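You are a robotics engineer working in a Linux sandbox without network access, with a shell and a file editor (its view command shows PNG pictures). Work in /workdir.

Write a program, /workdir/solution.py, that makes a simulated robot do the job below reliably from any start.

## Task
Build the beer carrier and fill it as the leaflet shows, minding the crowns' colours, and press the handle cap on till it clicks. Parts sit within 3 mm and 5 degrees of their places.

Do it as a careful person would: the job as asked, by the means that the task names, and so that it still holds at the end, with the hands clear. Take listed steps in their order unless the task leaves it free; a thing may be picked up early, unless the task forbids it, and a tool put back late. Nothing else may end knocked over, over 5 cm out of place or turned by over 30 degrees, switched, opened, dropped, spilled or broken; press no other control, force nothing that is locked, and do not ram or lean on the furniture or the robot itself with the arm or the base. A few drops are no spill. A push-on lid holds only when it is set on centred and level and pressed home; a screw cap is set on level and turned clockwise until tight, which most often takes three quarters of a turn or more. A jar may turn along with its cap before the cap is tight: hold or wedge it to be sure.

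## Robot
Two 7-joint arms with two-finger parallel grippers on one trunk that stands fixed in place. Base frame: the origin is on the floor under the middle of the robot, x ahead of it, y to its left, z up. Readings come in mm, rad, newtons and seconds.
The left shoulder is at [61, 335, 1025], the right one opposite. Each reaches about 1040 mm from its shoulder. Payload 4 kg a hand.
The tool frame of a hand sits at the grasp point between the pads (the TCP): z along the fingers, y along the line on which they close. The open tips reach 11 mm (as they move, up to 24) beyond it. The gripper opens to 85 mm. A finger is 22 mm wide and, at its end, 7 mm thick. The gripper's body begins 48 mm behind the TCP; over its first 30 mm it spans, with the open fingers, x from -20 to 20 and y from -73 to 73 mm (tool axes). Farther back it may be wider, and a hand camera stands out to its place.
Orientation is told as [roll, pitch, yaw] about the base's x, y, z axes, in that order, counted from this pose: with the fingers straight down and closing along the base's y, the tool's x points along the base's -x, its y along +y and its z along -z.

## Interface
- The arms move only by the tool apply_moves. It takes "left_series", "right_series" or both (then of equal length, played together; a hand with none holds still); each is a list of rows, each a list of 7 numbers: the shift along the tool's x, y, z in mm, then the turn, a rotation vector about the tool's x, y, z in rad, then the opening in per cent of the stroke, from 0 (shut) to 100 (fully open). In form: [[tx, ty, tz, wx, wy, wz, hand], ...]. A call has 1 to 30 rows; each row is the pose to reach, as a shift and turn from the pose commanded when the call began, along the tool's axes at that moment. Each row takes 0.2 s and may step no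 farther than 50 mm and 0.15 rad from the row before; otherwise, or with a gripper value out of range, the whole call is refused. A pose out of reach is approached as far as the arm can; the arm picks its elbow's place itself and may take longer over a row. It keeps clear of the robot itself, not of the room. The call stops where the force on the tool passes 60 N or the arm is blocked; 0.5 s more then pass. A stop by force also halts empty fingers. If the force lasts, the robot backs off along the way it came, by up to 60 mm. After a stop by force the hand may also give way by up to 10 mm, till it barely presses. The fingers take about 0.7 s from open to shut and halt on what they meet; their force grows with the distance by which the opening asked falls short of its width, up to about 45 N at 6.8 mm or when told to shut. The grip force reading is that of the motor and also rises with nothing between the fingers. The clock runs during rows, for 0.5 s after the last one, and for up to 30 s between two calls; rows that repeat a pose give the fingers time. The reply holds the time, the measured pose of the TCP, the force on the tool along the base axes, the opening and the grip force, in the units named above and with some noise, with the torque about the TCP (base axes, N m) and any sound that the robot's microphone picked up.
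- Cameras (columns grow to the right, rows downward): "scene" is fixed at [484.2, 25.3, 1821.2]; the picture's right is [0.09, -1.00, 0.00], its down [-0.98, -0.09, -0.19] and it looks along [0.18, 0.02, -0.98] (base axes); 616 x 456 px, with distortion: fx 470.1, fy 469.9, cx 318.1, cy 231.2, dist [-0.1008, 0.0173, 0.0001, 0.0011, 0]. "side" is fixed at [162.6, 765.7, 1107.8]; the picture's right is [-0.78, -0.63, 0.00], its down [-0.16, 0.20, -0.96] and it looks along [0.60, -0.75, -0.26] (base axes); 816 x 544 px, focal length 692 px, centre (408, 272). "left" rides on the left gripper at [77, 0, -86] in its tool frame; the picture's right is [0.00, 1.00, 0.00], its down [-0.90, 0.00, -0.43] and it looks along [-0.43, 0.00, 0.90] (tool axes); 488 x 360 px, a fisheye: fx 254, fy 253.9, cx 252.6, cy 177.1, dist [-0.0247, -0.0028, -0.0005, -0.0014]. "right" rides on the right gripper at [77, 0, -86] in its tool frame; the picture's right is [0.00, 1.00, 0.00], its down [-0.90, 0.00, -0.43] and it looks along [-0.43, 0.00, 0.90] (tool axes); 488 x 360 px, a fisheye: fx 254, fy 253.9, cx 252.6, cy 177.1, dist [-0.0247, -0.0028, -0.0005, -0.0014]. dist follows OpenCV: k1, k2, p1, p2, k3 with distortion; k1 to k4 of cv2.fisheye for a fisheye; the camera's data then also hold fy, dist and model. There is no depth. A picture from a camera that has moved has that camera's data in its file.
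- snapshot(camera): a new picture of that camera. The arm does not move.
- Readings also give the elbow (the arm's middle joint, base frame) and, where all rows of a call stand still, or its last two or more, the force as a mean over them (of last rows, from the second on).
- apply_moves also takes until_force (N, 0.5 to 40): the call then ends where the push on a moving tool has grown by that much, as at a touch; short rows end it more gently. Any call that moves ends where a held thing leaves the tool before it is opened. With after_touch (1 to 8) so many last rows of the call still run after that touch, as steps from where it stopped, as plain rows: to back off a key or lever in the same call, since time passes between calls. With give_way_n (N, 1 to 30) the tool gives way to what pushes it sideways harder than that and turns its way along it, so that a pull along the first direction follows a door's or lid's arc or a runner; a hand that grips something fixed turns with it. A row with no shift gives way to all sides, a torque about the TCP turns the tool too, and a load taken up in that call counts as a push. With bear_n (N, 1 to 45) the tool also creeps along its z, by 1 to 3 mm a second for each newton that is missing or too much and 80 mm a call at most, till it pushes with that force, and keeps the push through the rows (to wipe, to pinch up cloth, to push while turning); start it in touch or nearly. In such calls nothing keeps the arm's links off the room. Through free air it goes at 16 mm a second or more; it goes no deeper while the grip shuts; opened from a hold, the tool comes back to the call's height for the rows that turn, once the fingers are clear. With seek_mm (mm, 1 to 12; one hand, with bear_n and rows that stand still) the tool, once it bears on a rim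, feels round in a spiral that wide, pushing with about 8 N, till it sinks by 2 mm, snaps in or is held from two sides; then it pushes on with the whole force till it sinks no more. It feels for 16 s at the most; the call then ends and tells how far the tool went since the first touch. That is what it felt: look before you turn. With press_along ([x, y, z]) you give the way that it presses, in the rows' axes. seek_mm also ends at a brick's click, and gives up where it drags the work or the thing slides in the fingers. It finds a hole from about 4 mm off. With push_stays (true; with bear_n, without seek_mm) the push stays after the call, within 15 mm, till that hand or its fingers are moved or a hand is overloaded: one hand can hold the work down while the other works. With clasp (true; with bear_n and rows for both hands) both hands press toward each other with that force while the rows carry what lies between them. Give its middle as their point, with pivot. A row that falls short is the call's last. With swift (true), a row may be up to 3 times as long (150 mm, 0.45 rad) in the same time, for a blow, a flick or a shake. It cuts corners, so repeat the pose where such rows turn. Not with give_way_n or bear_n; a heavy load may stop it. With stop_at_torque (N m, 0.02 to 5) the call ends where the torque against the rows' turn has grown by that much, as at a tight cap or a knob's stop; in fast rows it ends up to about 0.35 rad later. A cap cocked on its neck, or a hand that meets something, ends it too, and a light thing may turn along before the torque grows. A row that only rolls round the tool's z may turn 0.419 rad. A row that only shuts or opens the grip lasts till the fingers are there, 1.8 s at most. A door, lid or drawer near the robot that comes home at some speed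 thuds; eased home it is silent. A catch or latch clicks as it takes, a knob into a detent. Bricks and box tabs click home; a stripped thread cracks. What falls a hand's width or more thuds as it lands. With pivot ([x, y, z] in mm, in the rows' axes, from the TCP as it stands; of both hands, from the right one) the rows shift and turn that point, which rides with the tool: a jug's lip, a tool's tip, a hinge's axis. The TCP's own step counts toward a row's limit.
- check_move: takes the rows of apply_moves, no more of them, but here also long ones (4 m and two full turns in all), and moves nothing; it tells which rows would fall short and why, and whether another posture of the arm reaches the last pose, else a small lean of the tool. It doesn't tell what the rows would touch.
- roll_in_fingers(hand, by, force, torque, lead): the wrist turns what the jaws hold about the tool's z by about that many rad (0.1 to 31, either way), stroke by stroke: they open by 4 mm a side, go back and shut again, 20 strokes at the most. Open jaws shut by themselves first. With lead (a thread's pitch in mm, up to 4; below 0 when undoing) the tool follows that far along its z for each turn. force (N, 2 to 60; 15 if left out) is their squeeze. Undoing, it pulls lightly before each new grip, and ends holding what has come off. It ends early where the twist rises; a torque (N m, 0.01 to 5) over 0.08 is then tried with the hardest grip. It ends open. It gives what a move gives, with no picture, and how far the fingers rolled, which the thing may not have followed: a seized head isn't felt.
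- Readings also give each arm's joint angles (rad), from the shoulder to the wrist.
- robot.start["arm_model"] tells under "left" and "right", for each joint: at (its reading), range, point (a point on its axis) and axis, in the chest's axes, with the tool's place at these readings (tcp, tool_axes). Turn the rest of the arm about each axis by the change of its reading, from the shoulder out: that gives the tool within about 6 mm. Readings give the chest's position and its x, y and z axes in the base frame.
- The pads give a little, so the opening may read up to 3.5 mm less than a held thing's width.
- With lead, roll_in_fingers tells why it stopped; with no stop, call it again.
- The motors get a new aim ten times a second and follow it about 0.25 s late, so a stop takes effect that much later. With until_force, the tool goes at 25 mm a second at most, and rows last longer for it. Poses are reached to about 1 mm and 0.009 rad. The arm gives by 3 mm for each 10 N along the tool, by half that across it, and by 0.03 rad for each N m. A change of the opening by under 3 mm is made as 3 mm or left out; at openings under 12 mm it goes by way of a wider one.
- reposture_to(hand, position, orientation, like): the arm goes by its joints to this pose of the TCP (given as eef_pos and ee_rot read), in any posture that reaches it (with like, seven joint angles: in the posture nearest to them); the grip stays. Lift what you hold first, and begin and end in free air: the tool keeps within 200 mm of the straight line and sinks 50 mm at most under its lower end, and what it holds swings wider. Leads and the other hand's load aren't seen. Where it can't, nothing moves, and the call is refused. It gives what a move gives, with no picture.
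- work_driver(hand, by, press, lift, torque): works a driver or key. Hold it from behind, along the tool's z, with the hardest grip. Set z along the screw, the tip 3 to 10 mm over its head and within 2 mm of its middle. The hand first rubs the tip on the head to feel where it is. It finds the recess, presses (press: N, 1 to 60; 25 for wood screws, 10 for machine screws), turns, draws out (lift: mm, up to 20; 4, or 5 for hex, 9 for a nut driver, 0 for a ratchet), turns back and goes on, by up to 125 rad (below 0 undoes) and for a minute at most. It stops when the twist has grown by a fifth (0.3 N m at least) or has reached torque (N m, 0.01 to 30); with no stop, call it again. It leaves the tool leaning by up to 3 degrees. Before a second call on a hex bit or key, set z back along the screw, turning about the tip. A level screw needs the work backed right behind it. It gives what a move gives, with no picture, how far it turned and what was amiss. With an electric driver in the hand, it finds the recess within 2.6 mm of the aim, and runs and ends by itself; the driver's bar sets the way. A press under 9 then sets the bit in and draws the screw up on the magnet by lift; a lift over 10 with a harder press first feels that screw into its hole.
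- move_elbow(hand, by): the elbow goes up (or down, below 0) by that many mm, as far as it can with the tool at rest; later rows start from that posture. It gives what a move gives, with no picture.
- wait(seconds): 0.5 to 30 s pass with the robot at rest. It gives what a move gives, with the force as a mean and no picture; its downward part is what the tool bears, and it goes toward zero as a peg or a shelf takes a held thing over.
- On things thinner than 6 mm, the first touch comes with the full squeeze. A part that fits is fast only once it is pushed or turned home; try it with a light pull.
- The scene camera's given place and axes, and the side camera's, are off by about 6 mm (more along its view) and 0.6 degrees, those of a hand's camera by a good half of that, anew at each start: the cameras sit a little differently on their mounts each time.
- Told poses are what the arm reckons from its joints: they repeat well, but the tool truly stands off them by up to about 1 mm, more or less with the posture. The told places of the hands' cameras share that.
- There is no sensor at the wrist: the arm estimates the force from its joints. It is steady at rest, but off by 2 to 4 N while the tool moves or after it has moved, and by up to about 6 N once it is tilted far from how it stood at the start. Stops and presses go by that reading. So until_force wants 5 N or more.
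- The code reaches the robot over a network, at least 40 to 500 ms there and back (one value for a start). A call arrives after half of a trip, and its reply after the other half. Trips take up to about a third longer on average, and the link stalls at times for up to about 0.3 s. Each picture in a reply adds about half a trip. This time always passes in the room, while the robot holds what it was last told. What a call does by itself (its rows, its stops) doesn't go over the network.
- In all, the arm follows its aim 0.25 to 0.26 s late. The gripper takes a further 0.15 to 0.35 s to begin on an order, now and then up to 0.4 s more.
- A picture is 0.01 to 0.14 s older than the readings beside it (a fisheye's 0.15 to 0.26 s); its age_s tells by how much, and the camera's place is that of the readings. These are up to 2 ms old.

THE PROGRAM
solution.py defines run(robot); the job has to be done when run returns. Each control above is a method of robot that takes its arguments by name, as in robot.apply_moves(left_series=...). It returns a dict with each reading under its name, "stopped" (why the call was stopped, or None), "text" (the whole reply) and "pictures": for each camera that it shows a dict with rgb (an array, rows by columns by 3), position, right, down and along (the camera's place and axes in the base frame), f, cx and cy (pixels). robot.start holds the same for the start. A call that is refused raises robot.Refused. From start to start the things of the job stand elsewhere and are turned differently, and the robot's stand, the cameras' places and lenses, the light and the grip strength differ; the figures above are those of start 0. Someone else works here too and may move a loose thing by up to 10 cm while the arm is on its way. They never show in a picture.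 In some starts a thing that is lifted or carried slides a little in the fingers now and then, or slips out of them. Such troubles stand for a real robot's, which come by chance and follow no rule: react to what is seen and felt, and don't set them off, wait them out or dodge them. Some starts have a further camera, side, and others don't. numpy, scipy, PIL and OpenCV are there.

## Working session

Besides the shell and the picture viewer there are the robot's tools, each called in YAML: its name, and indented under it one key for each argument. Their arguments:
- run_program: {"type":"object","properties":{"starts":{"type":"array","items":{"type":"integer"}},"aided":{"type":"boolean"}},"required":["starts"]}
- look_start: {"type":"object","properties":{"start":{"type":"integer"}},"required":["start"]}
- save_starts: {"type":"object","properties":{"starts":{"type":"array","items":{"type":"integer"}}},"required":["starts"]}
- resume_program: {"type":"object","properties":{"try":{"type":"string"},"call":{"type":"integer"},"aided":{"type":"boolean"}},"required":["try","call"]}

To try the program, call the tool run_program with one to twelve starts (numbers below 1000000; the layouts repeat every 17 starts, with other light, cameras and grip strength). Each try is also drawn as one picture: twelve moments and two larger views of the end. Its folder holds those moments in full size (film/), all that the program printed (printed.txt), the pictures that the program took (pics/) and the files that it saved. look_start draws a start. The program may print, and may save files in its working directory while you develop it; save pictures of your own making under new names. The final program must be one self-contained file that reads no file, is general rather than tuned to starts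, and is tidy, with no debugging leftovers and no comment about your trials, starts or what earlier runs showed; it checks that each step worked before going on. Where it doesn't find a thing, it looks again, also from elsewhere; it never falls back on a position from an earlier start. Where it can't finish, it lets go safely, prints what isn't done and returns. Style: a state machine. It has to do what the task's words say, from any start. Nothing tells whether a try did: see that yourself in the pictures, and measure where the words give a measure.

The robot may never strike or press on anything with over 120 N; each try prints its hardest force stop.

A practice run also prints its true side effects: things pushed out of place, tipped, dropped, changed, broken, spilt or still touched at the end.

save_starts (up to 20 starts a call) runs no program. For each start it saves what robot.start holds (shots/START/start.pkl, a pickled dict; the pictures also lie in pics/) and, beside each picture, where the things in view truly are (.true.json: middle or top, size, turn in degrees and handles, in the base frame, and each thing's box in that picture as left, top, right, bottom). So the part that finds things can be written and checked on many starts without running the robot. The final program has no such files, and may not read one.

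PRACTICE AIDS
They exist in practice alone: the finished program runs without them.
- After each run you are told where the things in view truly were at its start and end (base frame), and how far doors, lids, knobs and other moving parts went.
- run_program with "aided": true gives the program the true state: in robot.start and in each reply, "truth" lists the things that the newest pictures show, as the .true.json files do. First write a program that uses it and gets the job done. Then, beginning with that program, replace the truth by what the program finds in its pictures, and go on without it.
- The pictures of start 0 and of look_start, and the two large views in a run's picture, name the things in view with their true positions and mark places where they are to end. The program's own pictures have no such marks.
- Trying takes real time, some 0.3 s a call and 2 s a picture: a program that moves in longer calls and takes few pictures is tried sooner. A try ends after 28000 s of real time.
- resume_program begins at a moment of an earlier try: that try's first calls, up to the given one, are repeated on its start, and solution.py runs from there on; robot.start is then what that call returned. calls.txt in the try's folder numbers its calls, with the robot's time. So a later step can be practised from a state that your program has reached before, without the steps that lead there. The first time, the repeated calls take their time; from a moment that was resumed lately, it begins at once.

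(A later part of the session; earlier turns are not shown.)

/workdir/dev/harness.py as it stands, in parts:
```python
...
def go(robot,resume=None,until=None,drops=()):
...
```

```bash
cd /workdir/dev; cat p7_scene.py
```

```text
# ----------------------------------------------------------------------------
# The scene: where the things are, as the hand cameras tell
# ----------------------------------------------------------------------------

SURE, PLAIN = 0.55, 0.92
REACHES = (3.0, 7.0, 16.0)

# How a part may have come to rest: on one of its sides, or leaning on something.
RESTING = [np.eye(4), turn("x", 90), turn("x", 180), turn("y", 90)]
LEANING = [turn("x", roll) for roll in (30, 60, 120, 150)] + [
    turn("y", pitch) @ turn("x", roll) for pitch in (-50, -25, 25, 50) for roll in (0, 90)]


class Memory:
    """Where some things and views were at a moment."""

    def __init__(self, things, views=()):
        self.things = [(thing, thing.pose, thing.seat) for thing in things]
        self.views = [(view, view.pose) for view in views]

    def restore(self):
        for thing, place, seat in self.things:
            thing.pose, thing.seat = place, seat
        for view, place in self.views:
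            view.pose = place


class Scene:
    """The kit on its rack and mat, and the carrier as it grows on its floor."""

    def __init__(self, rig):
        self.rig = rig
        self.table, self.leaflet = Thing("table", TABLE), Thing("leaflet", LEAFLET, shift(890, 20, TABLE_Z))
        self.floor, self.rack, self.mat = Part(FLOORS), Thing("rack", RACK), Thing("mat", MAT)
        boards = (PANELS, PANELS, RAILS, RAILS, LONG_DIVIDERS, CROSS_DIVIDERS, CROSS_DIVIDERS)
        self.parts = [Part(kind, self.rack, shift(0, y, TRAY_TOP), IN_HOLDER) for kind, y in zip(boards, RACK_ROWS)]
        self.parts += [Part(PEGS, self.mat, shift(PEG_COLUMN, y, TRAY_TOP), IN_HOLDER) for y in PEG_ROWS]
        self.parts += [Part(BOTTLES, self.mat, shift(x, y, TRAY_TOP), STANDING) for x in (20.5, 108.5) for y in (89.3, -0.8, -91)]
        self.parts += [Part(HANDLES, self.mat, upright((-129, 100.3, 29.5), -90), (2, 1, 1, 0.001, 0.005, 0.005)),
                       Part(CAPS, self.mat, shift(-69, -106, TRAY_TOP), STANDING)]
        self.bases = [self.floor, self.rack, self.mat]
        self.things = self.bases + self.parts
        self.calibrated = False
        rig.things = [self.table, Thing("things not yet seen", Solid([block(550, 1250, -600, 640, 700, 1005)]))]

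    @property
    def missing(self):
        return [part for part in self.parts if part.last_seen is not None]

    def match(self, views, things):
        return agreement(views, things, self.things)[0]

    def settle(self, views, bases, pinned=False):
        """Fit the bases with their riders to the nearest edges in the views, as the first view's arm reckons."""
        plays = [LEAD_PLAY] + [SECOND_PLAY] * len(views) if self.calibrated else [MOUNT_PLAY] * len(views)
        refine(views, list(dict.fromkeys(thing for base in bases for thing in base.family)), self.things,
               {} if pinned else dict(zip(views, plays)), FINE if self.calibrated else COARSE)
        for base in bases:
            base.seat = base.pose if base.anchor is None else inverse(base.anchor.pose) @ base.pose

    def fit(self, views, bases, reaches, trust=1.0):
        """Fit the first base, line the views up on it, and fit the other bases in them."""
        for view in views:
            view.pose = view.mounted
        self.locate(views, bases[0], reaches, trust)
        for view in views if len(views) > 1 else ():
            self.register(view, views, bases[0])
        for base in bases[1:]:
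            self.locate(views, base, reaches, trust, pinned=True)
        self.settle(views, bases)

    def locate(self, views, base, reaches, trust=1.0, pinned=False):
        """Fit the base where it is thought to be, or elsewhere if it fits so much better there as to outweigh the doubt."""
        expected = level(base.pose, shift(z=TABLE_Z)) if base in self.bases else base.pose
        hints, base.hints, outset = base.hints, [], Memory([], views)

        def trial(doubt, place):
            outset.restore()
            base.put(place)
            self.settle(views, [base], pinned)
            return support(views, base.family, self.things) - trust * doubt, Memory(base.family, views)

        trials = [trial(0, expected)]
        if self.match(views, base.family) < PLAIN:
            outset.restore()
            starts = [(expected, reach, min(reach, 13)) for reach in reaches] + [(hint, 4.5, 6) for hint in hints]
            trials += [trial(*guess) for guess in self.guesses(views, base, starts)]
            max(trials, key=lambda each: each[0])[1].restore()

    def guesses(self, views, base, starts):
        """The likeliest poses with their doubts, sought from starts that are given by pose, reach and doubt."""
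        lever = np.clip(0.6 * np.linalg.norm(base.solid.half), 30, 140)
        spans = (base.play >= np.repeat((1.0, 0.02), 3)) / np.repeat((1.0, lever), 3)
        found = []
        for start, reach, doubt in starts:
            base.put(start)
            for place in search(views, base, self.things, reach * spans, 2 if reach > 5 else 1):
                base.put(place)
                found.append((support(views, base.family, self.things) - doubt, doubt, place))
        return [guess[1:] for guess in sorted(found, key=lambda guess: -guess[0])[:3 if base.riders else 6]]

    def register(self, view, views, base):
        """The arms' told poses disagree a little: try shifting a view that does not see the base as the others do."""
        if self.match([view], base.family) < PLAIN:
            outset = Memory(base.family, views)
            trials = [(support(views, base.family, self.things) + 4, outset)]
            for place in search([view], base, self.things, (6, 6, 5, 0, 0, 0), 2):
                outset.restore()
                if np.linalg.norm((place - base.pose)[:3, 3]) > 1.0:
                    view.pose = base.pose @ inverse(place) @ view.pose
                    self.settle(views, [base])
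                    trials.append((support(views, base.family, self.things), Memory(base.family, views)))
            max(trials, key=lambda each: each[0])[1].restore()

    def follow(self, views, *bases, trust=1.0):
        """Bring the bases up to date from the views; raises Lost for one that these don't bear out."""
        before = Memory([thing for base in bases for thing in base.family])
        self.fit(views, bases, REACHES, trust)
        for base in bases:
            if self.match(views, base.family) < SURE:
                before.restore()
                raise Lost(base)

    def confirm(self, view, part, wary):
        """Bring a part up to date, along with its tray; a wary look doubts a tray that fits only fairly."""
        bases = [part.anchor, part] if part.anchor in self.bases else [part]
        before = Memory(bases[0].family)
        self.fit([view], bases, REACHES)
        share, count = agreement([view], bases[0].family, self.things)
        if wary and len(bases) > 1 and share < 0.8 and count > 200 or self.match([view], [part]) < SURE:
            before.restore()
            raise Lost(bases[0] if wary and share < 0.8 else part)

    def find(self, view, base, stances, corners):
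        """Search a rectangle of the table for a thing with its riders; tells whether it is there."""
        before, results = base.pose, []
        base.rest_on(None, before, LOOSE)
        for place in sweep(view, base, stances, corners, 6, 4):
            base.put(place)
            self.fit([view], [base], (7.0,))
            results.append((self.match([view], base.family), base.pose))
        share, place = max(results, key=lambda result: result[0])
        base.put(place if share > 0.65 else before)
        if share > 0.65:
            self.fit([view], [base], (2.0,))
        return share > 0.65

    def retrieve(self, views, part, corners):
        """Search a rectangle for a part that may lie anyhow, also on other things; tells whether it is there."""
        others = [thing for thing in self.things if thing is not part]
        bare, trials = [unexplained(view, others) for view in views], []
        about_centre = [shift(*part.solid.centre) @ turn(axis, 180) @ shift(*-part.solid.centre) for axis in "xy"]
        for tumbles, least in ((RESTING, 0.8), (LEANING, 0.6)):
            rough = [part.last_seen] + sweep(bare[0], part, self.stances(part.solid, tumbles), corners, 5, 60)
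            for place in distinct(part.solid, [polish(bare, part, place) for place in rough], 8):
                for flip in [np.eye(4)] + about_centre:
                    part.set_down(place @ flip, TUMBLED)
                    refine(views, [part], self.things, {}, COARSE)
                    if -5 < crowding(others + [self.table], placed(part.solid.skin, [part.pose])) < 8:
                        trials.append((support(bare, [part], self.things), self.match(views, [part]), part.pose))
            backing, share, place = max(trials, key=lambda trial: trial[0], default=(0, 0, None))
            if backing > 10 and share > least:
                part.set_down(place, TUMBLED)
                self.settle(views, [part] + self.bases)
                height = apply(part.pose, part.solid.skin[:, :3])[:, 2].min() - TABLE_Z
                part.set_down(shift(z=-height * (height < 3)) @ part.pose)
                part.last_seen = None
                return True
        part.set_down(OUT_OF_SIGHT)
        return False

    @staticmethod
    def stances(solid, tumbles):
        """Poses over the origin at which a tumbled solid may lie, on the table or above it."""
        for tumble in tumbles:
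            standing = solid.standing(tumble)
            radius = np.linalg.norm(apply(standing, solid.skin[:, :3])[:, :2], axis=1).max()
            for height, yaw in itertools.product((5, 35, 70, 100), np.linspace(0, 360, math.ceil(0.9 * radius), endpoint=False)):
                yield upright((0, 0, TABLE_Z + height), yaw) @ standing

    def calibrate(self, views, things):
        """Fit how the cameras sit on the hands along with the things, starting from the views as they lie."""
        refine(views, things, self.things, dict.fromkeys(views, ARM_PLAY), COARSE, [arm.mount for arm in self.rig.arms])

    def adopt(self, views):
        """Fit the cameras' mounts and all things for good, and expect the things as they are seen."""
        self.calibrated = True
        for tray in (self.rack, self.mat):
            self.locate(views, tray, (10.0,), pinned=True)
        self.calibrate(views, self.things)
        for thing in self.things:
            thing.seat = thing.pose if thing.anchor is None else level(inverse(thing.anchor.pose) @ thing.pose, thing.seat)

    def crown_colour(self, views, bottle):
        """Read from the top or the skirt of the crown, in the view where glare pales it least."""
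        top = np.c_[np.vstack([circle(8, corners=8), circle(3, corners=4)]), np.full(12, 170.5)]
        skirt = np.c_[circle(14.8, corners=24), np.full(24, 166.0)]
        colours = []
        for view, (points, normals) in itertools.product(views, ((top, UP), (skirt, unit(skirt * (1, 1, 0))))):
            points, eye = apply(bottle.pose, points), view.pose[:3, 3]
            pixels = view.project(points)
            seen = view.shows(pixels) & ((unit(eye - points) * (normals @ bottle.pose[:3, :3].T)).sum(1) > 0.4)
            seen &= ~np.any([thing.blocks(points, eye) for thing in view.hands + self.things], 0)
            if seen.sum() >= 4:
                colours.append(np.median(view.colours(pixels[None])[0][seen], 0))
        if not colours:
            return None
        red, green, blue = max(colours, key=lambda colour: colour[0] - colour[2])
        if red - blue < 60:
            return "black"
        return "yellow" if green - blue > 0.45 * (red - blue) else "red"


def level(place, like):
    """The pose at the height and slant of another."""
    return upright((*place[:2, 3], like[2, 3]), heading(place @ inverse(like))) @ pose(rotation=like[:3, :3])
```

```bash
cd /workdir; cp -r dev dev_bak_015; cat > solution.py <<E
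import sys; sys.path.insert(0,'/workdir/dev')
import harness
def run(robot): harness.go(robot)
E
```

```text
(no output)
```

run_program:
  starts: [32,33,42,44,46,47,48,34,35,36,37,39]
  aided: true

```text
start 32: the program ran to its end; ended at 2503 s after 793 calls; force stops 0; side effects: none; picture: runs/015_start32/film.png
truly, at the start (base frame, mm): carrier floor middle [680.0, 21.0, 752.0], turned -94.0 degrees; end panel middle [674.0, 437.0, 872.0], turned 2.0 degrees; end panel middle [676.0, 395.0, 872.0], turned 2.0 degrees; side rail middle [677.0, 353.0, 779.0], turned 2.0 degrees; side rail middle [678.0, 314.0, 779.0], turned 2.0 degrees; long divider middle [679.0, 275.0, 779.0], turned 2.0 degrees; cross divider middle [680.0, 236.0, 779.0], turned 2.0 degrees; cross divider middle [682.0, 197.0, 779.0], turned 2.0 degrees; locking peg middle [649.0, -166.0, 772.0], turned -93.0 degrees; locking peg middle [646.0, -218.0, 772.0], turned -93.0 degrees; locking peg middle [643.0, -270.0, 772.0], turned -93.0 degrees; locking peg middle [640.0, -321.0, 772.0], turned -93.0 degrees; stout beer bottle middle [736.0, -186.0, 834.0], turned -143.0 degrees; pale beer bottle middle [731.0, -276.0, 834.0], turned -118.0 degrees; amber beer bottle middle [726.0, -365.0, 834.0], turned -93.0 degrees; pale beer bottle middle [824.0, -191.0, 834.0], turned -68.0 degrees
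truly, at the end (base frame, mm): carrier floor middle [614.0, 3.0, 752.0], turned -87.0 degrees; end panel middle [608.0, 105.0, 863.0], turned 3.0 degrees; end panel middle [619.0, -97.0, 864.0], turned 3.0 degrees; side rail middle [681.0, 8.0, 810.0], turned -87.0 degrees; side rail middle [547.0, 0.0, 810.0], turned -87.0 degrees; long divider middle [614.0, 4.0, 810.0], turned -87.0 degrees; cross divider middle [616.0, -29.0, 810.0], turned 3.0 degrees; cross divider middle [612.0, 37.0, 810.0], turned -177.0 degrees; locking peg middle [584.0, -112.0, 768.0], turned -87.0 degrees; locking peg middle [643.0, 118.0, 768.0], turned -87.0 degrees; locking peg middle [656.0, -108.0, 768.0], turned -87.0 degrees; locking peg middle [571.0, 114.0, 768.0], turned -87.0 degrees; stout beer bottle middle [647.0, 6.0, 849.0], turned -94.0 degrees; pale beer bottle middle [644.0, 72.0, 849.0], turned -50.0 degrees; amber beer bottle middle [652.0, -60.0, 849.0], turned -65.0 degrees; pale beer bottle middle [585.0, -64.0, 849.0], turned -101.0 degrees
lower: the side rail does not go down into its seat
fetch: the cross divider slipped out of the left hand
fetch: the fingers met something on their way in
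fetch: the cross divider can't be gripped
thread: the handle does not go through
thread: the handle does not go through
thread: the handle does not go through
thread: the handle does not go through
thread: the handle does not go through
thread: the handle does not go through
thread: the handle does not go through
thread: the handle does not go through
Not done: handle, handle cap
done 19 of 21

start 33: the program ran to its end; ended at 1929 s after 650 calls; force stops 0; side effects: none; picture: runs/015_start33/film.png
truly, at the start (base frame, mm): carrier floor middle [692.0, 20.0, 752.0], turned -89.0 degrees; end panel middle [677.0, 437.0, 872.0], turned -2.0 degrees; end panel middle [676.0, 395.0, 872.0], turned -2.0 degrees; side rail middle [675.0, 353.0, 779.0], turned -2.0 degrees; side rail middle [674.0, 314.0, 779.0], turned -2.0 degrees; long divider middle [673.0, 275.0, 779.0], turned -2.0 degrees; cross divider middle [671.0, 236.0, 779.0], turned -2.0 degrees; cross divider middle [670.0, 197.0, 779.0], turned -2.0 degrees; locking peg middle [640.0, -174.0, 772.0], turned -88.0 degrees; locking peg middle [643.0, -226.0, 772.0], turned -88.0 degrees; locking peg middle [645.0, -278.0, 772.0], turned -88.0 degrees; locking peg middle [647.0, -330.0, 772.0], turned -88.0 degrees; stout beer bottle middle [729.0, -185.0, 834.0], turned -138.0 degrees; pale beer bottle middle [733.0, -275.0, 834.0], turned -113.0 degrees; amber beer bottle middle [736.0, -365.0, 834.0], turned -88.0 degrees; pale beer bottle middle [817.0, -182.0, 834.0], turned -63.0 degrees
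truly, at the end (base frame, mm): carrier floor middle [604.0, 14.0, 752.0], turned -90.0 degrees; end panel middle [605.0, 116.0, 863.0], turned 0.0 degrees; end panel middle [603.0, -87.0, 864.0], turned 0.0 degrees; side rail middle [671.0, 14.0, 810.0], turned -90.0 degrees; side rail middle [537.0, 15.0, 810.0], turned -90.0 degrees; long divider middle [604.0, 15.0, 810.0], turned -90.0 degrees; cross divider middle [605.0, 48.0, 810.0], turned 0.0 degrees; cross divider middle [604.0, -19.0, 810.0], turned 0.0 degrees; locking peg middle [639.0, -100.0, 768.0], turned -90.0 degrees; locking peg middle [641.0, 127.0, 768.0], turned -91.0 degrees; locking peg middle [567.0, -99.0, 768.0], turned -90.0 degrees; locking peg middle [569.0, 127.0, 768.0], turned -91.0 degrees; stout beer bottle middle [638.0, 14.0, 849.0], turned -102.0 degrees; pale beer bottle middle [639.0, 80.0, 849.0], turned -53.0 degrees; amber beer bottle middle [638.0, -52.0, 849.0], turned -49.0 degrees; pale beer bottle middle [569.0, -52.0, 849.0], turned -103.0 degrees
done 21 of 21

start 42: the program ran to its end; ended at 1856 s after 648 calls; force stops 0; side effects: none; picture: runs/015_start42/film.png
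truly, at the start (base frame, mm): carrier floor middle [713.0, 23.0, 752.0], turned -87.0 degrees; end panel middle [670.0, 452.0, 872.0], turned 6.0 degrees; end panel middle [674.0, 410.0, 872.0], turned 6.0 degrees; side rail middle [679.0, 369.0, 779.0], turned 6.0 degrees; side rail middle [682.0, 330.0, 779.0], turned 6.0 degrees; long divider middle [686.0, 291.0, 779.0], turned 6.0 degrees; cross divider middle [690.0, 252.0, 779.0], turned 6.0 degrees; cross divider middle [694.0, 213.0, 779.0], turned 6.0 degrees; locking peg middle [633.0, -173.0, 772.0], turned -90.0 degrees; locking peg middle [633.0, -225.0, 772.0], turned -90.0 degrees; locking peg middle [632.0, -277.0, 772.0], turned -90.0 degrees; locking peg middle [632.0, -329.0, 772.0], turned -90.0 degrees; stout beer bottle middle [721.0, -188.0, 834.0], turned -140.0 degrees; pale beer bottle middle [720.0, -278.0, 834.0], turned -115.0 degrees; amber beer bottle middle [720.0, -368.0, 834.0], turned -90.0 degrees; pale beer bottle middle [809.0, -189.0, 834.0], turned -65.0 degrees
truly, at the end (base frame, mm): carrier floor middle [600.0, 20.0, 752.0], turned -90.0 degrees; end panel middle [599.0, 122.0, 863.0], turned 0.0 degrees; end panel middle [601.0, -81.0, 863.0], turned 1.0 degrees; side rail middle [666.0, 21.0, 810.0], turned -90.0 degrees; side rail middle [532.0, 20.0, 810.0], turned -90.0 degrees; long divider middle [599.0, 20.0, 810.0], turned -90.0 degrees; cross divider middle [599.0, 54.0, 810.0], turned 0.0 degrees; cross divider middle [599.0, -13.0, 810.0], turned 0.0 degrees; locking peg middle [565.0, -93.0, 768.0], turned -89.0 degrees; locking peg middle [635.0, 134.0, 768.0], turned -90.0 degrees; locking peg middle [637.0, -93.0, 768.0], turned -90.0 degrees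; locking peg middle [563.0, 133.0, 768.0], turned -90.0 degrees; stout beer bottle middle [632.0, 21.0, 849.0], turned -97.0 degrees; pale beer bottle middle [634.0, 88.0, 849.0], turned -54.0 degrees; amber beer bottle middle [633.0, -45.0, 849.0], turned -51.0 degrees; pale beer bottle middle [567.0, -48.0, 849.0], turned -105.0 degrees
done 21 of 21

start 44: the program ran to its end; ended at 1991 s after 666 calls; force stops 0; side effects: none; picture: runs/015_start44/film.png
truly, at the start (base frame, mm): carrier floor middle [660.0, 24.0, 752.0], turned -107.0 degrees; end panel middle [693.0, 451.0, 872.0], turned 1.0 degrees; end panel middle [694.0, 409.0, 872.0], turned 1.0 degrees; side rail middle [694.0, 367.0, 779.0], turned 1.0 degrees; side rail middle [695.0, 328.0, 779.0], turned 1.0 degrees; long divider middle [695.0, 289.0, 779.0], turned 1.0 degrees; cross divider middle [696.0, 250.0, 779.0], turned 1.0 degrees; cross divider middle [696.0, 211.0, 779.0], turned 1.0 degrees; locking peg middle [616.0, -174.0, 772.0], turned -90.0 degrees; locking peg middle [617.0, -226.0, 772.0], turned -90.0 degrees; locking peg middle [617.0, -278.0, 772.0], turned -90.0 degrees; locking peg middle [617.0, -330.0, 772.0], turned -90.0 degrees; stout beer bottle middle [705.0, -188.0, 834.0], turned -140.0 degrees; pale beer bottle middle [705.0, -278.0, 834.0], turned -115.0 degrees; amber beer bottle middle [706.0, -368.0, 834.0], turned -90.0 degrees; pale beer bottle middle [793.0, -188.0, 834.0], turned -65.0 degrees
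truly, at the end (base frame, mm): carrier floor middle [583.0, 21.0, 752.0], turned -90.0 degrees; end panel middle [583.0, 123.0, 863.0], turned 0.0 degrees; end panel middle [584.0, -80.0, 863.0], turned 0.0 degrees; side rail middle [651.0, 22.0, 810.0], turned -90.0 degrees; side rail middle [517.0, 22.0, 810.0], turned -90.0 degrees; long divider middle [583.0, 22.0, 810.0], turned -90.0 degrees; cross divider middle [583.0, 55.0, 810.0], turned 0.0 degrees; cross divider middle [584.0, -11.0, 810.0], turned 0.0 degrees; locking peg middle [547.0, -92.0, 768.0], turned -90.0 degrees; locking peg middle [619.0, 135.0, 768.0], turned -89.0 degrees; locking peg middle [619.0, -92.0, 768.0], turned -90.0 degrees; locking peg middle [547.0, 135.0, 768.0], turned -90.0 degrees; stout beer bottle middle [617.0, 22.0, 849.0], turned -98.0 degrees; pale beer bottle middle [618.0, 87.0, 849.0], turned -37.0 degrees; amber beer bottle middle [618.0, -44.0, 849.0], turned -49.0 degrees; pale beer bottle middle [551.0, -44.0, 849.0], turned -103.0 degrees
done 21 of 21

start 46: the program ran to its end; ended at 1868 s after 661 calls; force stops 0; side effects: none; picture: runs/015_start46/film.png
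truly, at the start (base frame, mm): carrier floor middle [710.0, 26.0, 752.0], turned -92.0 degrees; end panel middle [697.0, 458.0, 872.0], turned 6.0 degrees; end panel middle [701.0, 416.0, 872.0], turned 6.0 degrees; side rail middle [705.0, 374.0, 779.0], turned 6.0 degrees; side rail middle [709.0, 335.0, 779.0], turned 6.0 degrees; long divider middle [713.0, 296.0, 779.0], turned 6.0 degrees; cross divider middle [716.0, 258.0, 779.0], turned 6.0 degrees; cross divider middle [720.0, 219.0, 779.0], turned 6.0 degrees; locking peg middle [616.0, -166.0, 772.0], turned -93.0 degrees; locking peg middle [613.0, -218.0, 772.0], turned -93.0 degrees; locking peg middle [611.0, -270.0, 772.0], turned -93.0 degrees; locking peg middle [608.0, -321.0, 772.0], turned -93.0 degrees; stout beer bottle middle [703.0, -186.0, 834.0], turned -143.0 degrees; pale beer bottle middle [698.0, -275.0, 834.0], turned -118.0 degrees; amber beer bottle middle [693.0, -365.0, 834.0], turned -93.0 degrees; pale beer bottle middle [791.0, -190.0, 834.0], turned -68.0 degrees
truly, at the end (base frame, mm): carrier floor middle [583.0, 24.0, 752.0], turned -90.0 degrees; end panel middle [583.0, 126.0, 863.0], turned 0.0 degrees; end panel middle [584.0, -77.0, 864.0], turned 0.0 degrees; side rail middle [651.0, 25.0, 810.0], turned -90.0 degrees; side rail middle [517.0, 24.0, 810.0], turned -90.0 degrees; long divider middle [584.0, 25.0, 810.0], turned -90.0 degrees; cross divider middle [583.0, 57.0, 810.0], turned 0.0 degrees; cross divider middle [584.0, -9.0, 810.0], turned 0.0 degrees; locking peg middle [620.0, -89.0, 768.0], turned -90.0 degrees; locking peg middle [619.0, 137.0, 768.0], turned -90.0 degrees; locking peg middle [548.0, -89.0, 768.0], turned -89.0 degrees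; locking peg middle [547.0, 137.0, 768.0], turned -91.0 degrees; stout beer bottle middle [618.0, 24.0, 849.0], turned -101.0 degrees; pale beer bottle middle [618.0, 90.0, 849.0], turned -36.0 degrees; amber beer bottle middle [618.0, -41.0, 849.0], turned -46.0 degrees; pale beer bottle middle [549.0, -42.0, 849.0], turned -104.0 degrees
done 21 of 21

start 47: the program ran to its end; ended at 1923 s after 657 calls; force stops 0; side effects: none; picture: runs/015_start47/film.png
truly, at the start (base frame, mm): carrier floor middle [678.0, 24.0, 752.0], turned -95.0 degrees; end panel middle [729.0, 444.0, 872.0], turned 2.0 degrees; end panel middle [730.0, 402.0, 872.0], turned 2.0 degrees; side rail middle [732.0, 360.0, 779.0], turned 2.0 degrees; side rail middle [733.0, 321.0, 779.0], turned 2.0 degrees; long divider middle [735.0, 282.0, 779.0], turned 2.0 degrees; cross divider middle [736.0, 243.0, 779.0], turned 2.0 degrees; cross divider middle [738.0, 204.0, 779.0], turned 2.0 degrees; locking peg middle [639.0, -167.0, 772.0], turned -92.0 degrees; locking peg middle [637.0, -219.0, 772.0], turned -92.0 degrees; locking peg middle [636.0, -271.0, 772.0], turned -92.0 degrees; locking peg middle [634.0, -323.0, 772.0], turned -92.0 degrees; stout beer bottle middle [727.0, -186.0, 834.0], turned -142.0 degrees; pale beer bottle middle [723.0, -275.0, 834.0], turned -117.0 degrees; amber beer bottle middle [720.0, -365.0, 834.0], turned -92.0 degrees; pale beer bottle middle [815.0, -189.0, 834.0], turned -67.0 degrees
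truly, at the end (base frame, mm): carrier floor middle [606.0, 23.0, 752.0], turned -90.0 degrees; end panel middle [607.0, -79.0, 863.0], turned 0.0 degrees; end panel middle [607.0, 125.0, 864.0], turned 0.0 degrees; side rail middle [674.0, 23.0, 810.0], turned -90.0 degrees; side rail middle [540.0, 23.0, 810.0], turned -90.0 degrees; long divider middle [607.0, 23.0, 810.0], turned -90.0 degrees; cross divider middle [607.0, -10.0, 810.0], turned 0.0 degrees; cross divider middle [607.0, 56.0, 810.0], turned 0.0 degrees; locking peg middle [571.0, -90.0, 768.0], turned -89.0 degrees; locking peg middle [643.0, 136.0, 768.0], turned -91.0 degrees; locking peg middle [642.0, -90.0, 768.0], turned -90.0 degrees; locking peg middle [571.0, 136.0, 768.0], turned -90.0 degrees; stout beer bottle middle [640.0, 24.0, 849.0], turned -100.0 degrees; pale beer bottle middle [640.0, 89.0, 849.0], turned -54.0 degrees; amber beer bottle middle [641.0, -43.0, 849.0], turned -47.0 degrees; pale beer bottle middle [572.0, -43.0, 849.0], turned -104.0 degrees
done 21 of 21

start 48: the program did not end by itself; ended at 164 s after 58 calls; force stops 0; side effects: none; picture: runs/015_start48/film.png
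truly, at the start (base frame, mm): carrier floor middle [648.0, 17.0, 752.0], turned -86.0 degrees; end panel middle [706.0, 444.0, 872.0], turned -1.0 degrees; end panel middle [705.0, 402.0, 872.0], turned -1.0 degrees; side rail middle [704.0, 360.0, 779.0], turned -1.0 degrees; side rail middle [703.0, 321.0, 779.0], turned -1.0 degrees; long divider middle [702.0, 282.0, 779.0], turned -1.0 degrees; cross divider middle [701.0, 243.0, 779.0], turned -1.0 degrees; cross divider middle [700.0, 204.0, 779.0], turned -1.0 degrees; locking peg middle [638.0, -174.0, 772.0], turned -90.0 degrees; locking peg middle [638.0, -226.0, 772.0], turned -90.0 degrees; locking peg middle [638.0, -278.0, 772.0], turned -90.0 degrees; locking peg middle [638.0, -330.0, 772.0], turned -90.0 degrees; stout beer bottle middle [726.0, -189.0, 834.0], turned -140.0 degrees; pale beer bottle middle [726.0, -279.0, 834.0], turned -115.0 degrees; amber beer bottle middle [726.0, -369.0, 834.0], turned -90.0 degrees; pale beer bottle middle [814.0, -189.0, 834.0], turned -65.0 degrees
truly, at the end (base frame, mm): carrier floor middle [603.0, 20.0, 752.0], turned -90.0 degrees; end panel middle [706.0, 444.0, 872.0], turned -1.0 degrees; end panel middle [705.0, 402.0, 872.0], turned -1.0 degrees; side rail middle [704.0, 360.0, 779.0], turned -1.0 degrees; side rail middle [703.0, 321.0, 779.0], turned -1.0 degrees; long divider middle [702.0, 282.0, 779.0], turned -1.0 degrees; cross divider middle [701.0, 243.0, 779.0], turned -1.0 degrees; cross divider middle [700.0, 204.0, 779.0], turned -1.0 degrees; locking peg middle [638.0, -174.0, 772.0], turned -90.0 degrees; locking peg middle [638.0, -226.0, 772.0], turned -90.0 degrees; locking peg middle [638.0, -278.0, 772.0], turned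 -90.0 degrees; locking peg middle [638.0, -330.0, 772.0], turned -90.0 degrees; stout beer bottle middle [726.0, -189.0, 834.0], turned -140.0 degrees; pale beer bottle middle [726.0, -279.0, 834.0], turned -115.0 degrees; amber beer bottle middle [726.0, -369.0, 834.0], turned -90.0 degrees; pale beer bottle middle [814.0, -189.0, 834.0], turned -65.0 degrees

start 34: the program ran to its end; ended at 1876 s after 662 calls; force stops 0; side effects: none; picture: runs/015_start34/film.png
truly, at the start (base frame, mm): carrier floor middle [673.0, 41.0, 752.0], turned -99.0 degrees; end panel middle [700.0, 459.0, 872.0], turned 3.0 degrees; end panel middle [702.0, 417.0, 872.0], turned 3.0 degrees; side rail middle [703.0, 375.0, 779.0], turned 3.0 degrees; side rail middle [705.0, 336.0, 779.0], turned 3.0 degrees; long divider middle [707.0, 297.0, 779.0], turned 3.0 degrees; cross divider middle [709.0, 258.0, 779.0], turned 3.0 degrees; cross divider middle [710.0, 219.0, 779.0], turned 3.0 degrees; locking peg middle [633.0, -166.0, 772.0], turned -94.0 degrees; locking peg middle [630.0, -218.0, 772.0], turned -94.0 degrees; locking peg middle [627.0, -270.0, 772.0], turned -94.0 degrees; locking peg middle [623.0, -322.0, 772.0], turned -94.0 degrees; stout beer bottle middle [720.0, -187.0, 834.0], turned -144.0 degrees; pale beer bottle middle [714.0, -277.0, 834.0], turned -119.0 degrees; amber beer bottle middle [708.0, -366.0, 834.0], turned -94.0 degrees; pale beer bottle middle [808.0, -193.0, 834.0], turned -69.0 degrees
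truly, at the end (base frame, mm): carrier floor middle [601.0, 29.0, 752.0], turned -90.0 degrees; end panel middle [601.0, 130.0, 863.0], turned 0.0 degrees; end panel middle [602.0, -73.0, 863.0], turned 0.0 degrees; side rail middle [535.0, 28.0, 810.0], turned -89.0 degrees; side rail middle [669.0, 29.0, 810.0], turned -89.0 degrees; long divider middle [602.0, 28.0, 810.0], turned -89.0 degrees; cross divider middle [601.0, 61.0, 810.0], turned 0.0 degrees; cross divider middle [602.0, -5.0, 810.0], turned 0.0 degrees; locking peg middle [566.0, -85.0, 768.0], turned -90.0 degrees; locking peg middle [637.0, 142.0, 768.0], turned -90.0 degrees; locking peg middle [638.0, -84.0, 768.0], turned -89.0 degrees; locking peg middle [565.0, 142.0, 768.0], turned -90.0 degrees; stout beer bottle middle [636.0, 29.0, 849.0], turned -121.0 degrees; pale beer bottle middle [568.0, -38.0, 849.0], turned -14.0 degrees; amber beer bottle middle [636.0, -37.0, 849.0], turned -50.0 degrees; pale beer bottle middle [634.0, 95.0, 849.0], turned -5.0 degrees
set_floor: the floor is not where it was
done 21 of 21

start 35: the program ran to its end; ended at 1951 s after 685 calls; force stops 0; side effects: none; picture: runs/015_start35/film.png
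truly, at the start (base frame, mm): carrier floor middle [710.0, 34.0, 752.0], turned -85.0 degrees; end panel middle [696.0, 465.0, 872.0], turned -1.0 degrees; end panel middle [696.0, 423.0, 872.0], turned -1.0 degrees; side rail middle [696.0, 381.0, 779.0], turned -1.0 degrees; side rail middle [695.0, 342.0, 779.0], turned -1.0 degrees; long divider middle [695.0, 303.0, 779.0], turned -1.0 degrees; cross divider middle [694.0, 264.0, 779.0], turned -1.0 degrees; cross divider middle [694.0, 225.0, 779.0], turned -1.0 degrees; locking peg middle [628.0, -175.0, 772.0], turned -93.0 degrees; locking peg middle [626.0, -227.0, 772.0], turned -93.0 degrees; locking peg middle [624.0, -279.0, 772.0], turned -93.0 degrees; locking peg middle [621.0, -331.0, 772.0], turned -93.0 degrees; stout beer bottle middle [715.0, -194.0, 834.0], turned -143.0 degrees; pale beer bottle middle [712.0, -284.0, 834.0], turned -118.0 degrees; amber beer bottle middle [708.0, -374.0, 834.0], turned -93.0 degrees; pale beer bottle middle [803.0, -198.0, 834.0], turned -68.0 degrees
truly, at the end (base frame, mm): carrier floor middle [595.0, 29.0, 752.0], turned -90.0 degrees; end panel middle [595.0, 131.0, 864.0], turned 0.0 degrees; end panel middle [595.0, -72.0, 864.0], turned 0.0 degrees; side rail middle [528.0, 30.0, 810.0], turned -90.0 degrees; side rail middle [662.0, 29.0, 810.0], turned -90.0 degrees; long divider middle [595.0, 29.0, 810.0], turned -90.0 degrees; cross divider middle [595.0, 63.0, 810.0], turned 0.0 degrees; cross divider middle [595.0, -3.0, 810.0], turned 0.0 degrees; locking peg middle [559.0, -84.0, 768.0], turned -90.0 degrees; locking peg middle [631.0, 142.0, 768.0], turned -91.0 degrees; locking peg middle [631.0, -84.0, 768.0], turned -90.0 degrees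; locking peg middle [560.0, 143.0, 768.0], turned -91.0 degrees; stout beer bottle middle [629.0, 29.0, 849.0], turned -97.0 degrees; pale beer bottle middle [630.0, 95.0, 849.0], turned -55.0 degrees; amber beer bottle middle [629.0, -36.0, 849.0], turned -46.0 degrees; pale beer bottle middle [561.0, -38.0, 849.0], turned -104.0 degrees
set_floor: the floor is not where it was
lower: the side rail does not go down into its seat
thread: the handle does not go through
done 21 of 21

start 36: the program ran to its end; ended at 1933 s after 658 calls; force stops 0; side effects: none; picture: runs/015_start36/film.png
truly, at the start (base frame, mm): carrier floor middle [687.0, 32.0, 752.0], turned -81.0 degrees; end panel middle [699.0, 462.0, 872.0], turned -1.0 degrees; end panel middle [698.0, 420.0, 872.0], turned -1.0 degrees; side rail middle [697.0, 378.0, 779.0], turned -1.0 degrees; side rail middle [696.0, 339.0, 779.0], turned -1.0 degrees; long divider middle [695.0, 300.0, 779.0], turned -1.0 degrees; cross divider middle [694.0, 261.0, 779.0], turned -1.0 degrees; cross divider middle [693.0, 222.0, 779.0], turned -1.0 degrees; locking peg middle [631.0, -168.0, 772.0], turned -93.0 degrees; locking peg middle [628.0, -220.0, 772.0], turned -93.0 degrees; locking peg middle [625.0, -272.0, 772.0], turned -93.0 degrees; locking peg middle [622.0, -324.0, 772.0], turned -93.0 degrees; stout beer bottle middle [718.0, -188.0, 834.0], turned -143.0 degrees; pale beer bottle middle [713.0, -278.0, 834.0], turned -118.0 degrees; amber beer bottle middle [707.0, -368.0, 834.0], turned -93.0 degrees; pale beer bottle middle [806.0, -193.0, 834.0], turned -68.0 degrees
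truly, at the end (base frame, mm): carrier floor middle [600.0, 33.0, 752.0], turned -90.0 degrees; end panel middle [600.0, 135.0, 864.0], turned 0.0 degrees; end panel middle [600.0, -68.0, 863.0], turned 0.0 degrees; side rail middle [668.0, 33.0, 810.0], turned -90.0 degrees; side rail middle [534.0, 34.0, 810.0], turned -90.0 degrees; long divider middle [601.0, 33.0, 810.0], turned -90.0 degrees; cross divider middle [601.0, 66.0, 810.0], turned 0.0 degrees; cross divider middle [601.0, 0.0, 810.0], turned 0.0 degrees; locking peg middle [564.0, -80.0, 768.0], turned -90.0 degrees; locking peg middle [637.0, 146.0, 768.0], turned -92.0 degrees; locking peg middle [636.0, -80.0, 768.0], turned -90.0 degrees; locking peg middle [565.0, 146.0, 768.0], turned -91.0 degrees; stout beer bottle middle [633.0, 33.0, 849.0], turned -100.0 degrees; pale beer bottle middle [636.0, 98.0, 849.0], turned -54.0 degrees; amber beer bottle middle [635.0, -33.0, 849.0], turned -50.0 degrees; pale beer bottle middle [567.0, -33.0, 849.0], turned -106.0 degrees
done 21 of 21

start 37: the program ran to its end; ended at 12167 s after 1080 calls; force stops 0; side effects: none; picture: runs/015_start37/film.png
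truly, at the start (base frame, mm): carrier floor middle [676.0, 22.0, 752.0], turned -92.0 degrees; end panel middle [725.0, 440.0, 872.0], turned 3.0 degrees; end panel middle [727.0, 398.0, 872.0], turned 3.0 degrees; side rail middle [729.0, 356.0, 779.0], turned 3.0 degrees; side rail middle [730.0, 317.0, 779.0], turned 3.0 degrees; long divider middle [732.0, 278.0, 779.0], turned 3.0 degrees; cross divider middle [734.0, 239.0, 779.0], turned 3.0 degrees; cross divider middle [736.0, 200.0, 779.0], turned 3.0 degrees; locking peg middle [636.0, -167.0, 772.0], turned -93.0 degrees; locking peg middle [633.0, -219.0, 772.0], turned -93.0 degrees; locking peg middle [630.0, -271.0, 772.0], turned -93.0 degrees; locking peg middle [628.0, -323.0, 772.0], turned -93.0 degrees; stout beer bottle middle [723.0, -187.0, 834.0], turned -143.0 degrees; pale beer bottle middle [718.0, -277.0, 834.0], turned -118.0 degrees; amber beer bottle middle [714.0, -366.0, 834.0], turned -93.0 degrees; pale beer bottle middle [811.0, -191.0, 834.0], turned -68.0 degrees
truly, at the end (base frame, mm): carrier floor middle [604.0, 22.0, 752.0], turned -90.0 degrees; end panel middle [604.0, 124.0, 863.0], turned 0.0 degrees; end panel middle [604.0, -80.0, 863.0], turned 0.0 degrees; side rail middle [537.0, 22.0, 810.0], turned -90.0 degrees; side rail middle [671.0, 22.0, 810.0], turned -90.0 degrees; long divider middle [732.0, 277.0, 779.0], turned 3.0 degrees; cross divider middle [604.0, -11.0, 810.0], turned 0.0 degrees; cross divider middle [735.0, 199.0, 779.0], turned 2.0 degrees; locking peg middle [640.0, -91.0, 768.0], turned -91.0 degrees; locking peg middle [640.0, 135.0, 768.0], turned -90.0 degrees; locking peg middle [568.0, -91.0, 768.0], turned -90.0 degrees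; locking peg middle [567.0, 135.0, 768.0], turned -89.0 degrees; stout beer bottle middle [723.0, -187.0, 834.0], turned -143.0 degrees; pale beer bottle middle [718.0, -277.0, 834.0], turned -118.0 degrees; amber beer bottle middle [714.0, -366.0, 834.0], turned -93.0 degrees; pale beer bottle middle [811.0, -191.0, 834.0], turned -68.0 degrees
Not done: left cross divider, long divider, yellow bottle of the far row, black bottle of the far row, red bottle of the far row, red bottle of the near row, black bottle of the near row, yellow bottle of the near row, handle, handle cap
done 11 of 21

start 39: the program did not end by itself; ended at 386 s after 160 calls; force stops 0; side effects: none; picture: runs/015_start39/film.png
truly, at the start (base frame, mm): carrier floor middle [654.0, 27.0, 752.0], turned -88.0 degrees; end panel middle [676.0, 455.0, 872.0], turned 8.0 degrees; end panel middle [682.0, 414.0, 872.0], turned 8.0 degrees; side rail middle [689.0, 372.0, 779.0], turned 8.0 degrees; side rail middle [694.0, 334.0, 779.0], turned 8.0 degrees; long divider middle [700.0, 295.0, 779.0], turned 8.0 degrees; cross divider middle [706.0, 256.0, 779.0], turned 8.0 degrees; cross divider middle [712.0, 218.0, 779.0], turned 8.0 degrees; locking peg middle [632.0, -170.0, 772.0], turned -90.0 degrees; locking peg middle [632.0, -222.0, 772.0], turned -90.0 degrees; locking peg middle [632.0, -274.0, 772.0], turned -90.0 degrees; locking peg middle [632.0, -326.0, 772.0], turned -90.0 degrees; stout beer bottle middle [720.0, -185.0, 834.0], turned -140.0 degrees; pale beer bottle middle [720.0, -275.0, 834.0], turned -115.0 degrees; amber beer bottle middle [720.0, -365.0, 834.0], turned -90.0 degrees; pale beer bottle middle [808.0, -185.0, 834.0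], turned -65.0 degrees
truly, at the end (base frame, mm): carrier floor middle [597.0, 23.0, 752.0], turned -90.0 degrees; end panel middle [597.0, -79.0, 864.0], turned 0.0 degrees; end panel middle [674.0, 555.0, 872.0], turned -8.0 degrees; side rail middle [668.0, 514.0, 779.0], turned -8.0 degrees; side rail middle [662.0, 476.0, 779.0], turned -8.0 degrees; long divider middle [657.0, 437.0, 779.0], turned -8.0 degrees; cross divider middle [651.0, 399.0, 779.0], turned -8.0 degrees; cross divider middle [646.0, 360.0, 779.0], turned -8.0 degrees; locking peg middle [632.0, -170.0, 772.0], turned -90.0 degrees; locking peg middle [745.0, 143.0, 764.0], turned -90.0 degrees; locking peg middle [632.0, -274.0, 772.0], turned -90.0 degrees; locking peg middle [762.0, 37.0, 764.0], turned -75.0 degrees; stout beer bottle middle [720.0, -185.0, 834.0], turned -140.0 degrees; pale beer bottle middle [720.0, -275.0, 834.0], turned -115.0 degrees; amber beer bottle middle [720.0, -365.0, 834.0], turned -90.0 degrees; pale beer bottle middle [808.0, -185.0, 834.0], turned -65.0 degrees
set_floor: the floor is not where it was
fetch: the end panel slipped out of the left hand
```

```bash
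cd /workdir/runs; for s in 48 39; do echo "#### $s"; ls 015_start$s; tail -25 015_start$s/log.txt | cut -c1-220; cat 015_start$s/printed.txt | tail -5; tail -3 015_start$s/calls.txt | cut -c1-200; ls -la --time-style=full-iso 015_start$s | head -12; done
```

```text
#### 48
calls.txt
ck
film
film.png
fit
log.txt
pics
printed.txt
solution.py
  FIT 0039_8 floor moved [0.8 -0.7 0.0 | 0.0 -0.0 0.0] 0.95/232 cpu 0.1
  err floor [-0.9 -0.5  0. ]
  #40 repos r t116 [ 370.2 -429.5 1100. ] F [-0.5, -0.8, -0.2] M [0.25, -0.1, -0.04] gap 85.3   
  #41 repos l t120 [557.1 -62.  881.6] F [0.6, -1.2, -0.4] M [0.12, 0.18, 0.13] gap 85.3   
  FIT 0043_9 floor moved [2.8 -2.0 0.0 | 0.0 0.0 0.1] 0.96/248 cpu 0.1
  err floor [-3.1  1.  -0. ]
  #44 repos l t125 [543.7 -41.3 895.1] F [-0.7, -0.5, -0.4] M [0.02, -0.12, -0.18] gap 85.3   
  #45 repos l t130 [517.3  -1.2 859.8] F [-0.2, -2.1, 0.4] M [0.22, -0.03, 0.22] gap 85.3   
  #46 repos l t133 [503.8  18.9 812.1] F [-0.5, -0.4, -1.0] M [-0.06, -0.08, -0.08] gap 85.3   
  FIT 0048_10 floor moved [2.6 -2.2 -0.2 | 0.0 -0.0 0.1] 0.82/255 cpu 0.4
  err floor [-3.2  1.5 -0.1]
  #49 repos l t144 [562.1 128.6 842.3] F [0.9, -1.0, 0.8] M [0.15, -0.11, 0.02] gap 85.3   
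  FIT 0051_11 floor moved [0.8 -2.8 -0.5 | 0.0 -0.0 0.1] 0.99/216 cpu 0.1
  err floor [-1.6  2.4 -0.1]
  #52 repos l t150 [ 505.9  224.1 1003.9] F [1.2, -0.6, -1.8] M [0.17, -0.05, -0.01] gap 85.3   
  FIT 0054_12 floor moved [1.7 -0.1 -0.5 | 0.1 -0.0 0.1] 1.00/136 cpu 0.1
  err floor [-2.5  0.2 -0.1]
  mounts [0.9 -1.0 -4.4 | -0.1 0.0 0.0] [0.4 2.4 -7.4 | -0.3 0.0 -0.0] floor [603.95  20.04 740.66] rpy [-0.03  0.01  0.24]
== read_crowns @54 t152 
  #55 repos r t160 [ 676.6 -224.6 1039.1] F [-0.1, -2.2, 1.2] M [0.35, 0.01, 0.25] gap 85.3   
  FIT 0057_13 mat moved [0.0 3.0 -2.0 | 0.1 0.1 0.0] 0.93/858 cpu 0.4
== choose @57 t161 
  plan peg for the far left hole left part 8 grip [5] margin 2.5 cost 0.9
== fetch @57 t161 peg for the far left hole
  #58 apply l t164 [ 505.9  223.9 1003.8] F [1.6, -0.3, -1.4] M [0.2, 0.07, -0.11] gap 23.7 rows 2 [0. 0. 0.]  
56 161.0 s wait
57 161.3 s snapshot
58 164.2 s apply_moves
total 1784
drwxr-xr-x  6 agent agent    4096 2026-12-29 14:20:56.924722702 +0000 .
drwxr-xr-x 59 agent agent    4096 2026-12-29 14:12:28.612698402 +0000 ..
-rw-r--r--  1 agent agent    1162 1970-01-01 00:00:00.000000000 +0000 calls.txt
drwxr-xr-x  2 agent agent    4096 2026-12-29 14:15:53.088708177 +0000 ck
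drwxr-xr-x  2 agent agent    4096 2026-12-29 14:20:56.512722682 +0000 film
-rw-r--r--  1 agent agent 1782082 1970-01-01 00:00:00.000000000 +0000 film.png
drwxr-xr-x  2 agent agent    4096 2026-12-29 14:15:52.616708154 +0000 fit
-rw-r--r--  1 agent agent    4473 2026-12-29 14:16:00.144708514 +0000 log.txt
drwxr-xr-x  2 agent agent    4096 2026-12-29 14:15:52.594419460 +0000 pics
-rw-r--r--  1 agent agent       0 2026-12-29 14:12:00.559924992 +0000 printed.txt
-rw-r--r--  1 agent agent      95 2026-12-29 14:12:00.241225167 +0000 solution.py
#### 39
calls.txt
ck
film
film.png
fit
log.txt
pics
printed.txt
solution.py
  plan left end panel left part 1 grip [1] margin 2.5 cost 0.5
== fetch @139 t335 left end panel
  #140 repos l t340 [ 563.8  166.6 1141.3] F [-0.1, -0.8, -0.5] M [0.12, -0.08, 0.03] gap 22.8   
  #141 repos l t343 [ 665.1  408.5 1028.3] F [-2.2, -0.5, -2.7] M [0.18, -0.49, 0.02] gap 22.8   
  FIT 0143_23 rack moved [0.1 0.3 0.7 | 0.0 0.0 -0.0] 0.97/733 ; end panel moved [0.5 0.8 1.1 | 0.1 0.1 -0.3] 1.00/126 cpu 0.4
  err end panel [-1.   1.9 -1.4]
  #144 apply l t347 [682.9 411.3 982.1] F [-1.6, 0.6, 0.2] M [-0.03, -0.26, 0.0] gap 22.3 rows 9 [ 1.1 -0.2 49.2] {'until_force': 12} 
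  #145 apply l t349 [682.4 411.3 982.9] F [-2.8, -0.3, 1.5] M [0.09, -0.25, -0.07] gap 8.8 rows 2 [0. 0. 0.]  
  #146 apply l t352 [ 682.4  411.6 1028.4] F [-0.3, 0.9, -1.3] M [0.0, -0.17, 0.03] gap 0.0 rows 6 [ 15.4  -0.1 -42.3] {'until_force': 30} STOP stopped in row 6 (left hand): the held thing left the tool; the commanded po
PRINT fetch: the end panel slipped out of the left hand
== retrieve @146 t352 left end panel
  #147 apply r t353 [587.1  22.3 815.4] F [0.8, -0.4, -1.0] M [0.07, -0.1, -0.42] gap 0.0 rows 2 [ 24.6  -0.  -17.2]  
  #148 repos r t356 [ 527.8   22.  1006.7] F [-0.7, -0.1, -2.1] M [0.11, -0.42, -0.35] gap 0.0   
  #149 repos r t360 [ 369.6 -430.  1100.5] F [-0.4, 1.9, 0.5] M [-0.14, -0.1, -0.14] gap 0.0   
  #150 apply l t362 [ 682.6  411.6 1028.3] F [0.0, 0.2, -0.8] M [0.0, -0.01, -0.02] gap 85.2 rows 2 [0. 0. 0.]  
  #151 repos l t364 [633.7 412.2 997.8] F [-0.5, -0.5, -0.6] M [0.07, -0.12, -0.01] gap 85.2   
  #154 repos l t374 [591.6 264.9 921.3] F [-0.8, -0.2, -1.7] M [0.24, -0.31, -0.21] gap 85.2   
  #157 repos l t382 [591.9 486.3 950.8] F [-1.2, 2.5, 0.6] M [-0.13, -0.29, 0.14] gap 85.2   
  #158 repos l t384 [591.8 560.  920.9] F [-0.1, 1.0, 0.8] M [-0.01, -0.31, 0.16] gap 85.2   
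  FIT 0160_24 floor moved [0.8 0.9 0.3 | -0.0 -0.0 0.2] 0.91/198 0.00/0 0.97/259 cpu 0.3
  err floor [-0.5  0.1 -0.7]
  TRUTH #160 cross divider at [646.0, 360.0, 779.0] off [-60. 105.  -1.] yaw -8.0 tilt 0 ; cross divider at [651.0, 399.0, 779.0] off [-55. 144.  -1.] yaw -8.0 tilt 0 ; end panel at [674.0, 556.0, 872.0] off [ 76. 634.  
  FIT 0160_25 rack moved [0.1 0.2 -0.5 | -0.0 0.0 -0.0] 0.97/797 0.95/665 0.33/476 cpu 2.7
  TRUTH #160 cross divider at [646.0, 360.0, 779.0] off [-60. 105.   0.] yaw -8.0 tilt 0 ; cross divider at [651.0, 399.0, 779.0] off [-55. 144.   0.] yaw -8.0 tilt 0 ; end panel at [674.0, 556.0, 872.0] off [ 76. 634.  
  FIT 0160_26 mat moved [0.0 0.0 0.0 | 0.0 0.0 0.0] 0.00/0 0.00/0 1.00/4 cpu 0.7
set_floor: the floor is not where it was
fetch: the end panel slipped out of the left hand
158 384.0 s reposture_to
159 385.2 s wait
160 385.5 s snapshot
total 1852
drwxr-xr-x  6 agent agent    4096 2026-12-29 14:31:58.308754320 +0000 .
drwxr-xr-x 59 agent agent    4096 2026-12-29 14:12:28.612698402 +0000 ..
-rw-r--r--  1 agent agent    3440 1970-01-01 00:00:00.000000000 +0000 calls.txt
drwxr-xr-x  2 agent agent    4096 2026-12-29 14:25:30.624735787 +0000 ck
drwxr-xr-x  2 agent agent    4096 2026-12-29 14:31:58.288754319 +0000 film
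-rw-r--r--  1 agent agent 1833261 1970-01-01 00:00:00.000000000 +0000 film.png
drwxr-xr-x  2 agent agent    4096 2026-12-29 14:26:10.528737694 +0000 fit
-rw-r--r--  1 agent agent   16815 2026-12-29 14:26:10.524737694 +0000 log.txt
drwxr-xr-x  2 agent agent    4096 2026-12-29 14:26:06.192737487 +0000 pics
-rw-r--r--  1 agent agent      91 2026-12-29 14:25:30.624735787 +0000 printed.txt
-rw-r--r--  1 agent agent      95 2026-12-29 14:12:26.710962620 +0000 solution.py
```

```bash
free -m; nproc; dmesg 2>/dev/null | tail -5; cat /sys/fs/cgroup/memory.max /sys/fs/cgroup/memory.events /sys/fs/cgroup/memory.peak /sys/fs/cgroup/cpu.max 2>/dev/null; df -h /workdir /tmp | cat; cd /workdir/runs; for d in 015_*; do echo $d $(stat -c %y $d/solution.py | cut -c12-19) $(stat -c %y $d/log.txt | cut -c12-19) $(stat -c %y $d/film.png $d/film | cut -c12-19); done
```

```text
               total        used        free      shared  buff/cache   available
Mem:            3984         369        2940          13         906        3615
Swap:              0           0           0
2
Filesystem      Size  Used Avail Use% Mounted on
/dev/vda        252G  5.4G   76G   7% /
/dev/vda        252G  5.4G   76G   7% /
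015_start32 14:11:25 15:26:08 00:00:00 15:27:04
015_start33 14:11:26 15:05:19 00:00:00 15:06:05
015_start34 14:11:59 15:05:20 00:00:00 15:06:04
015_start35 14:11:26 15:08:00 00:00:00 15:08:56
015_start36 14:12:28 15:05:45 00:00:00 15:06:29
015_start37 14:12:23 21:12:56 00:00:00 21:17:21
015_start39 14:12:26 14:26:10 00:00:00 14:31:58
015_start42 14:11:55 15:04:39 00:00:00 15:05:28
015_start44 14:11:56 15:06:05 00:00:00 15:06:52
015_start46 14:11:27 15:02:03 00:00:00 15:02:41
015_start47 14:12:22 15:06:11 00:00:00 15:06:55
015_start48 14:12:00 14:16:00 00:00:00 14:20:56
```

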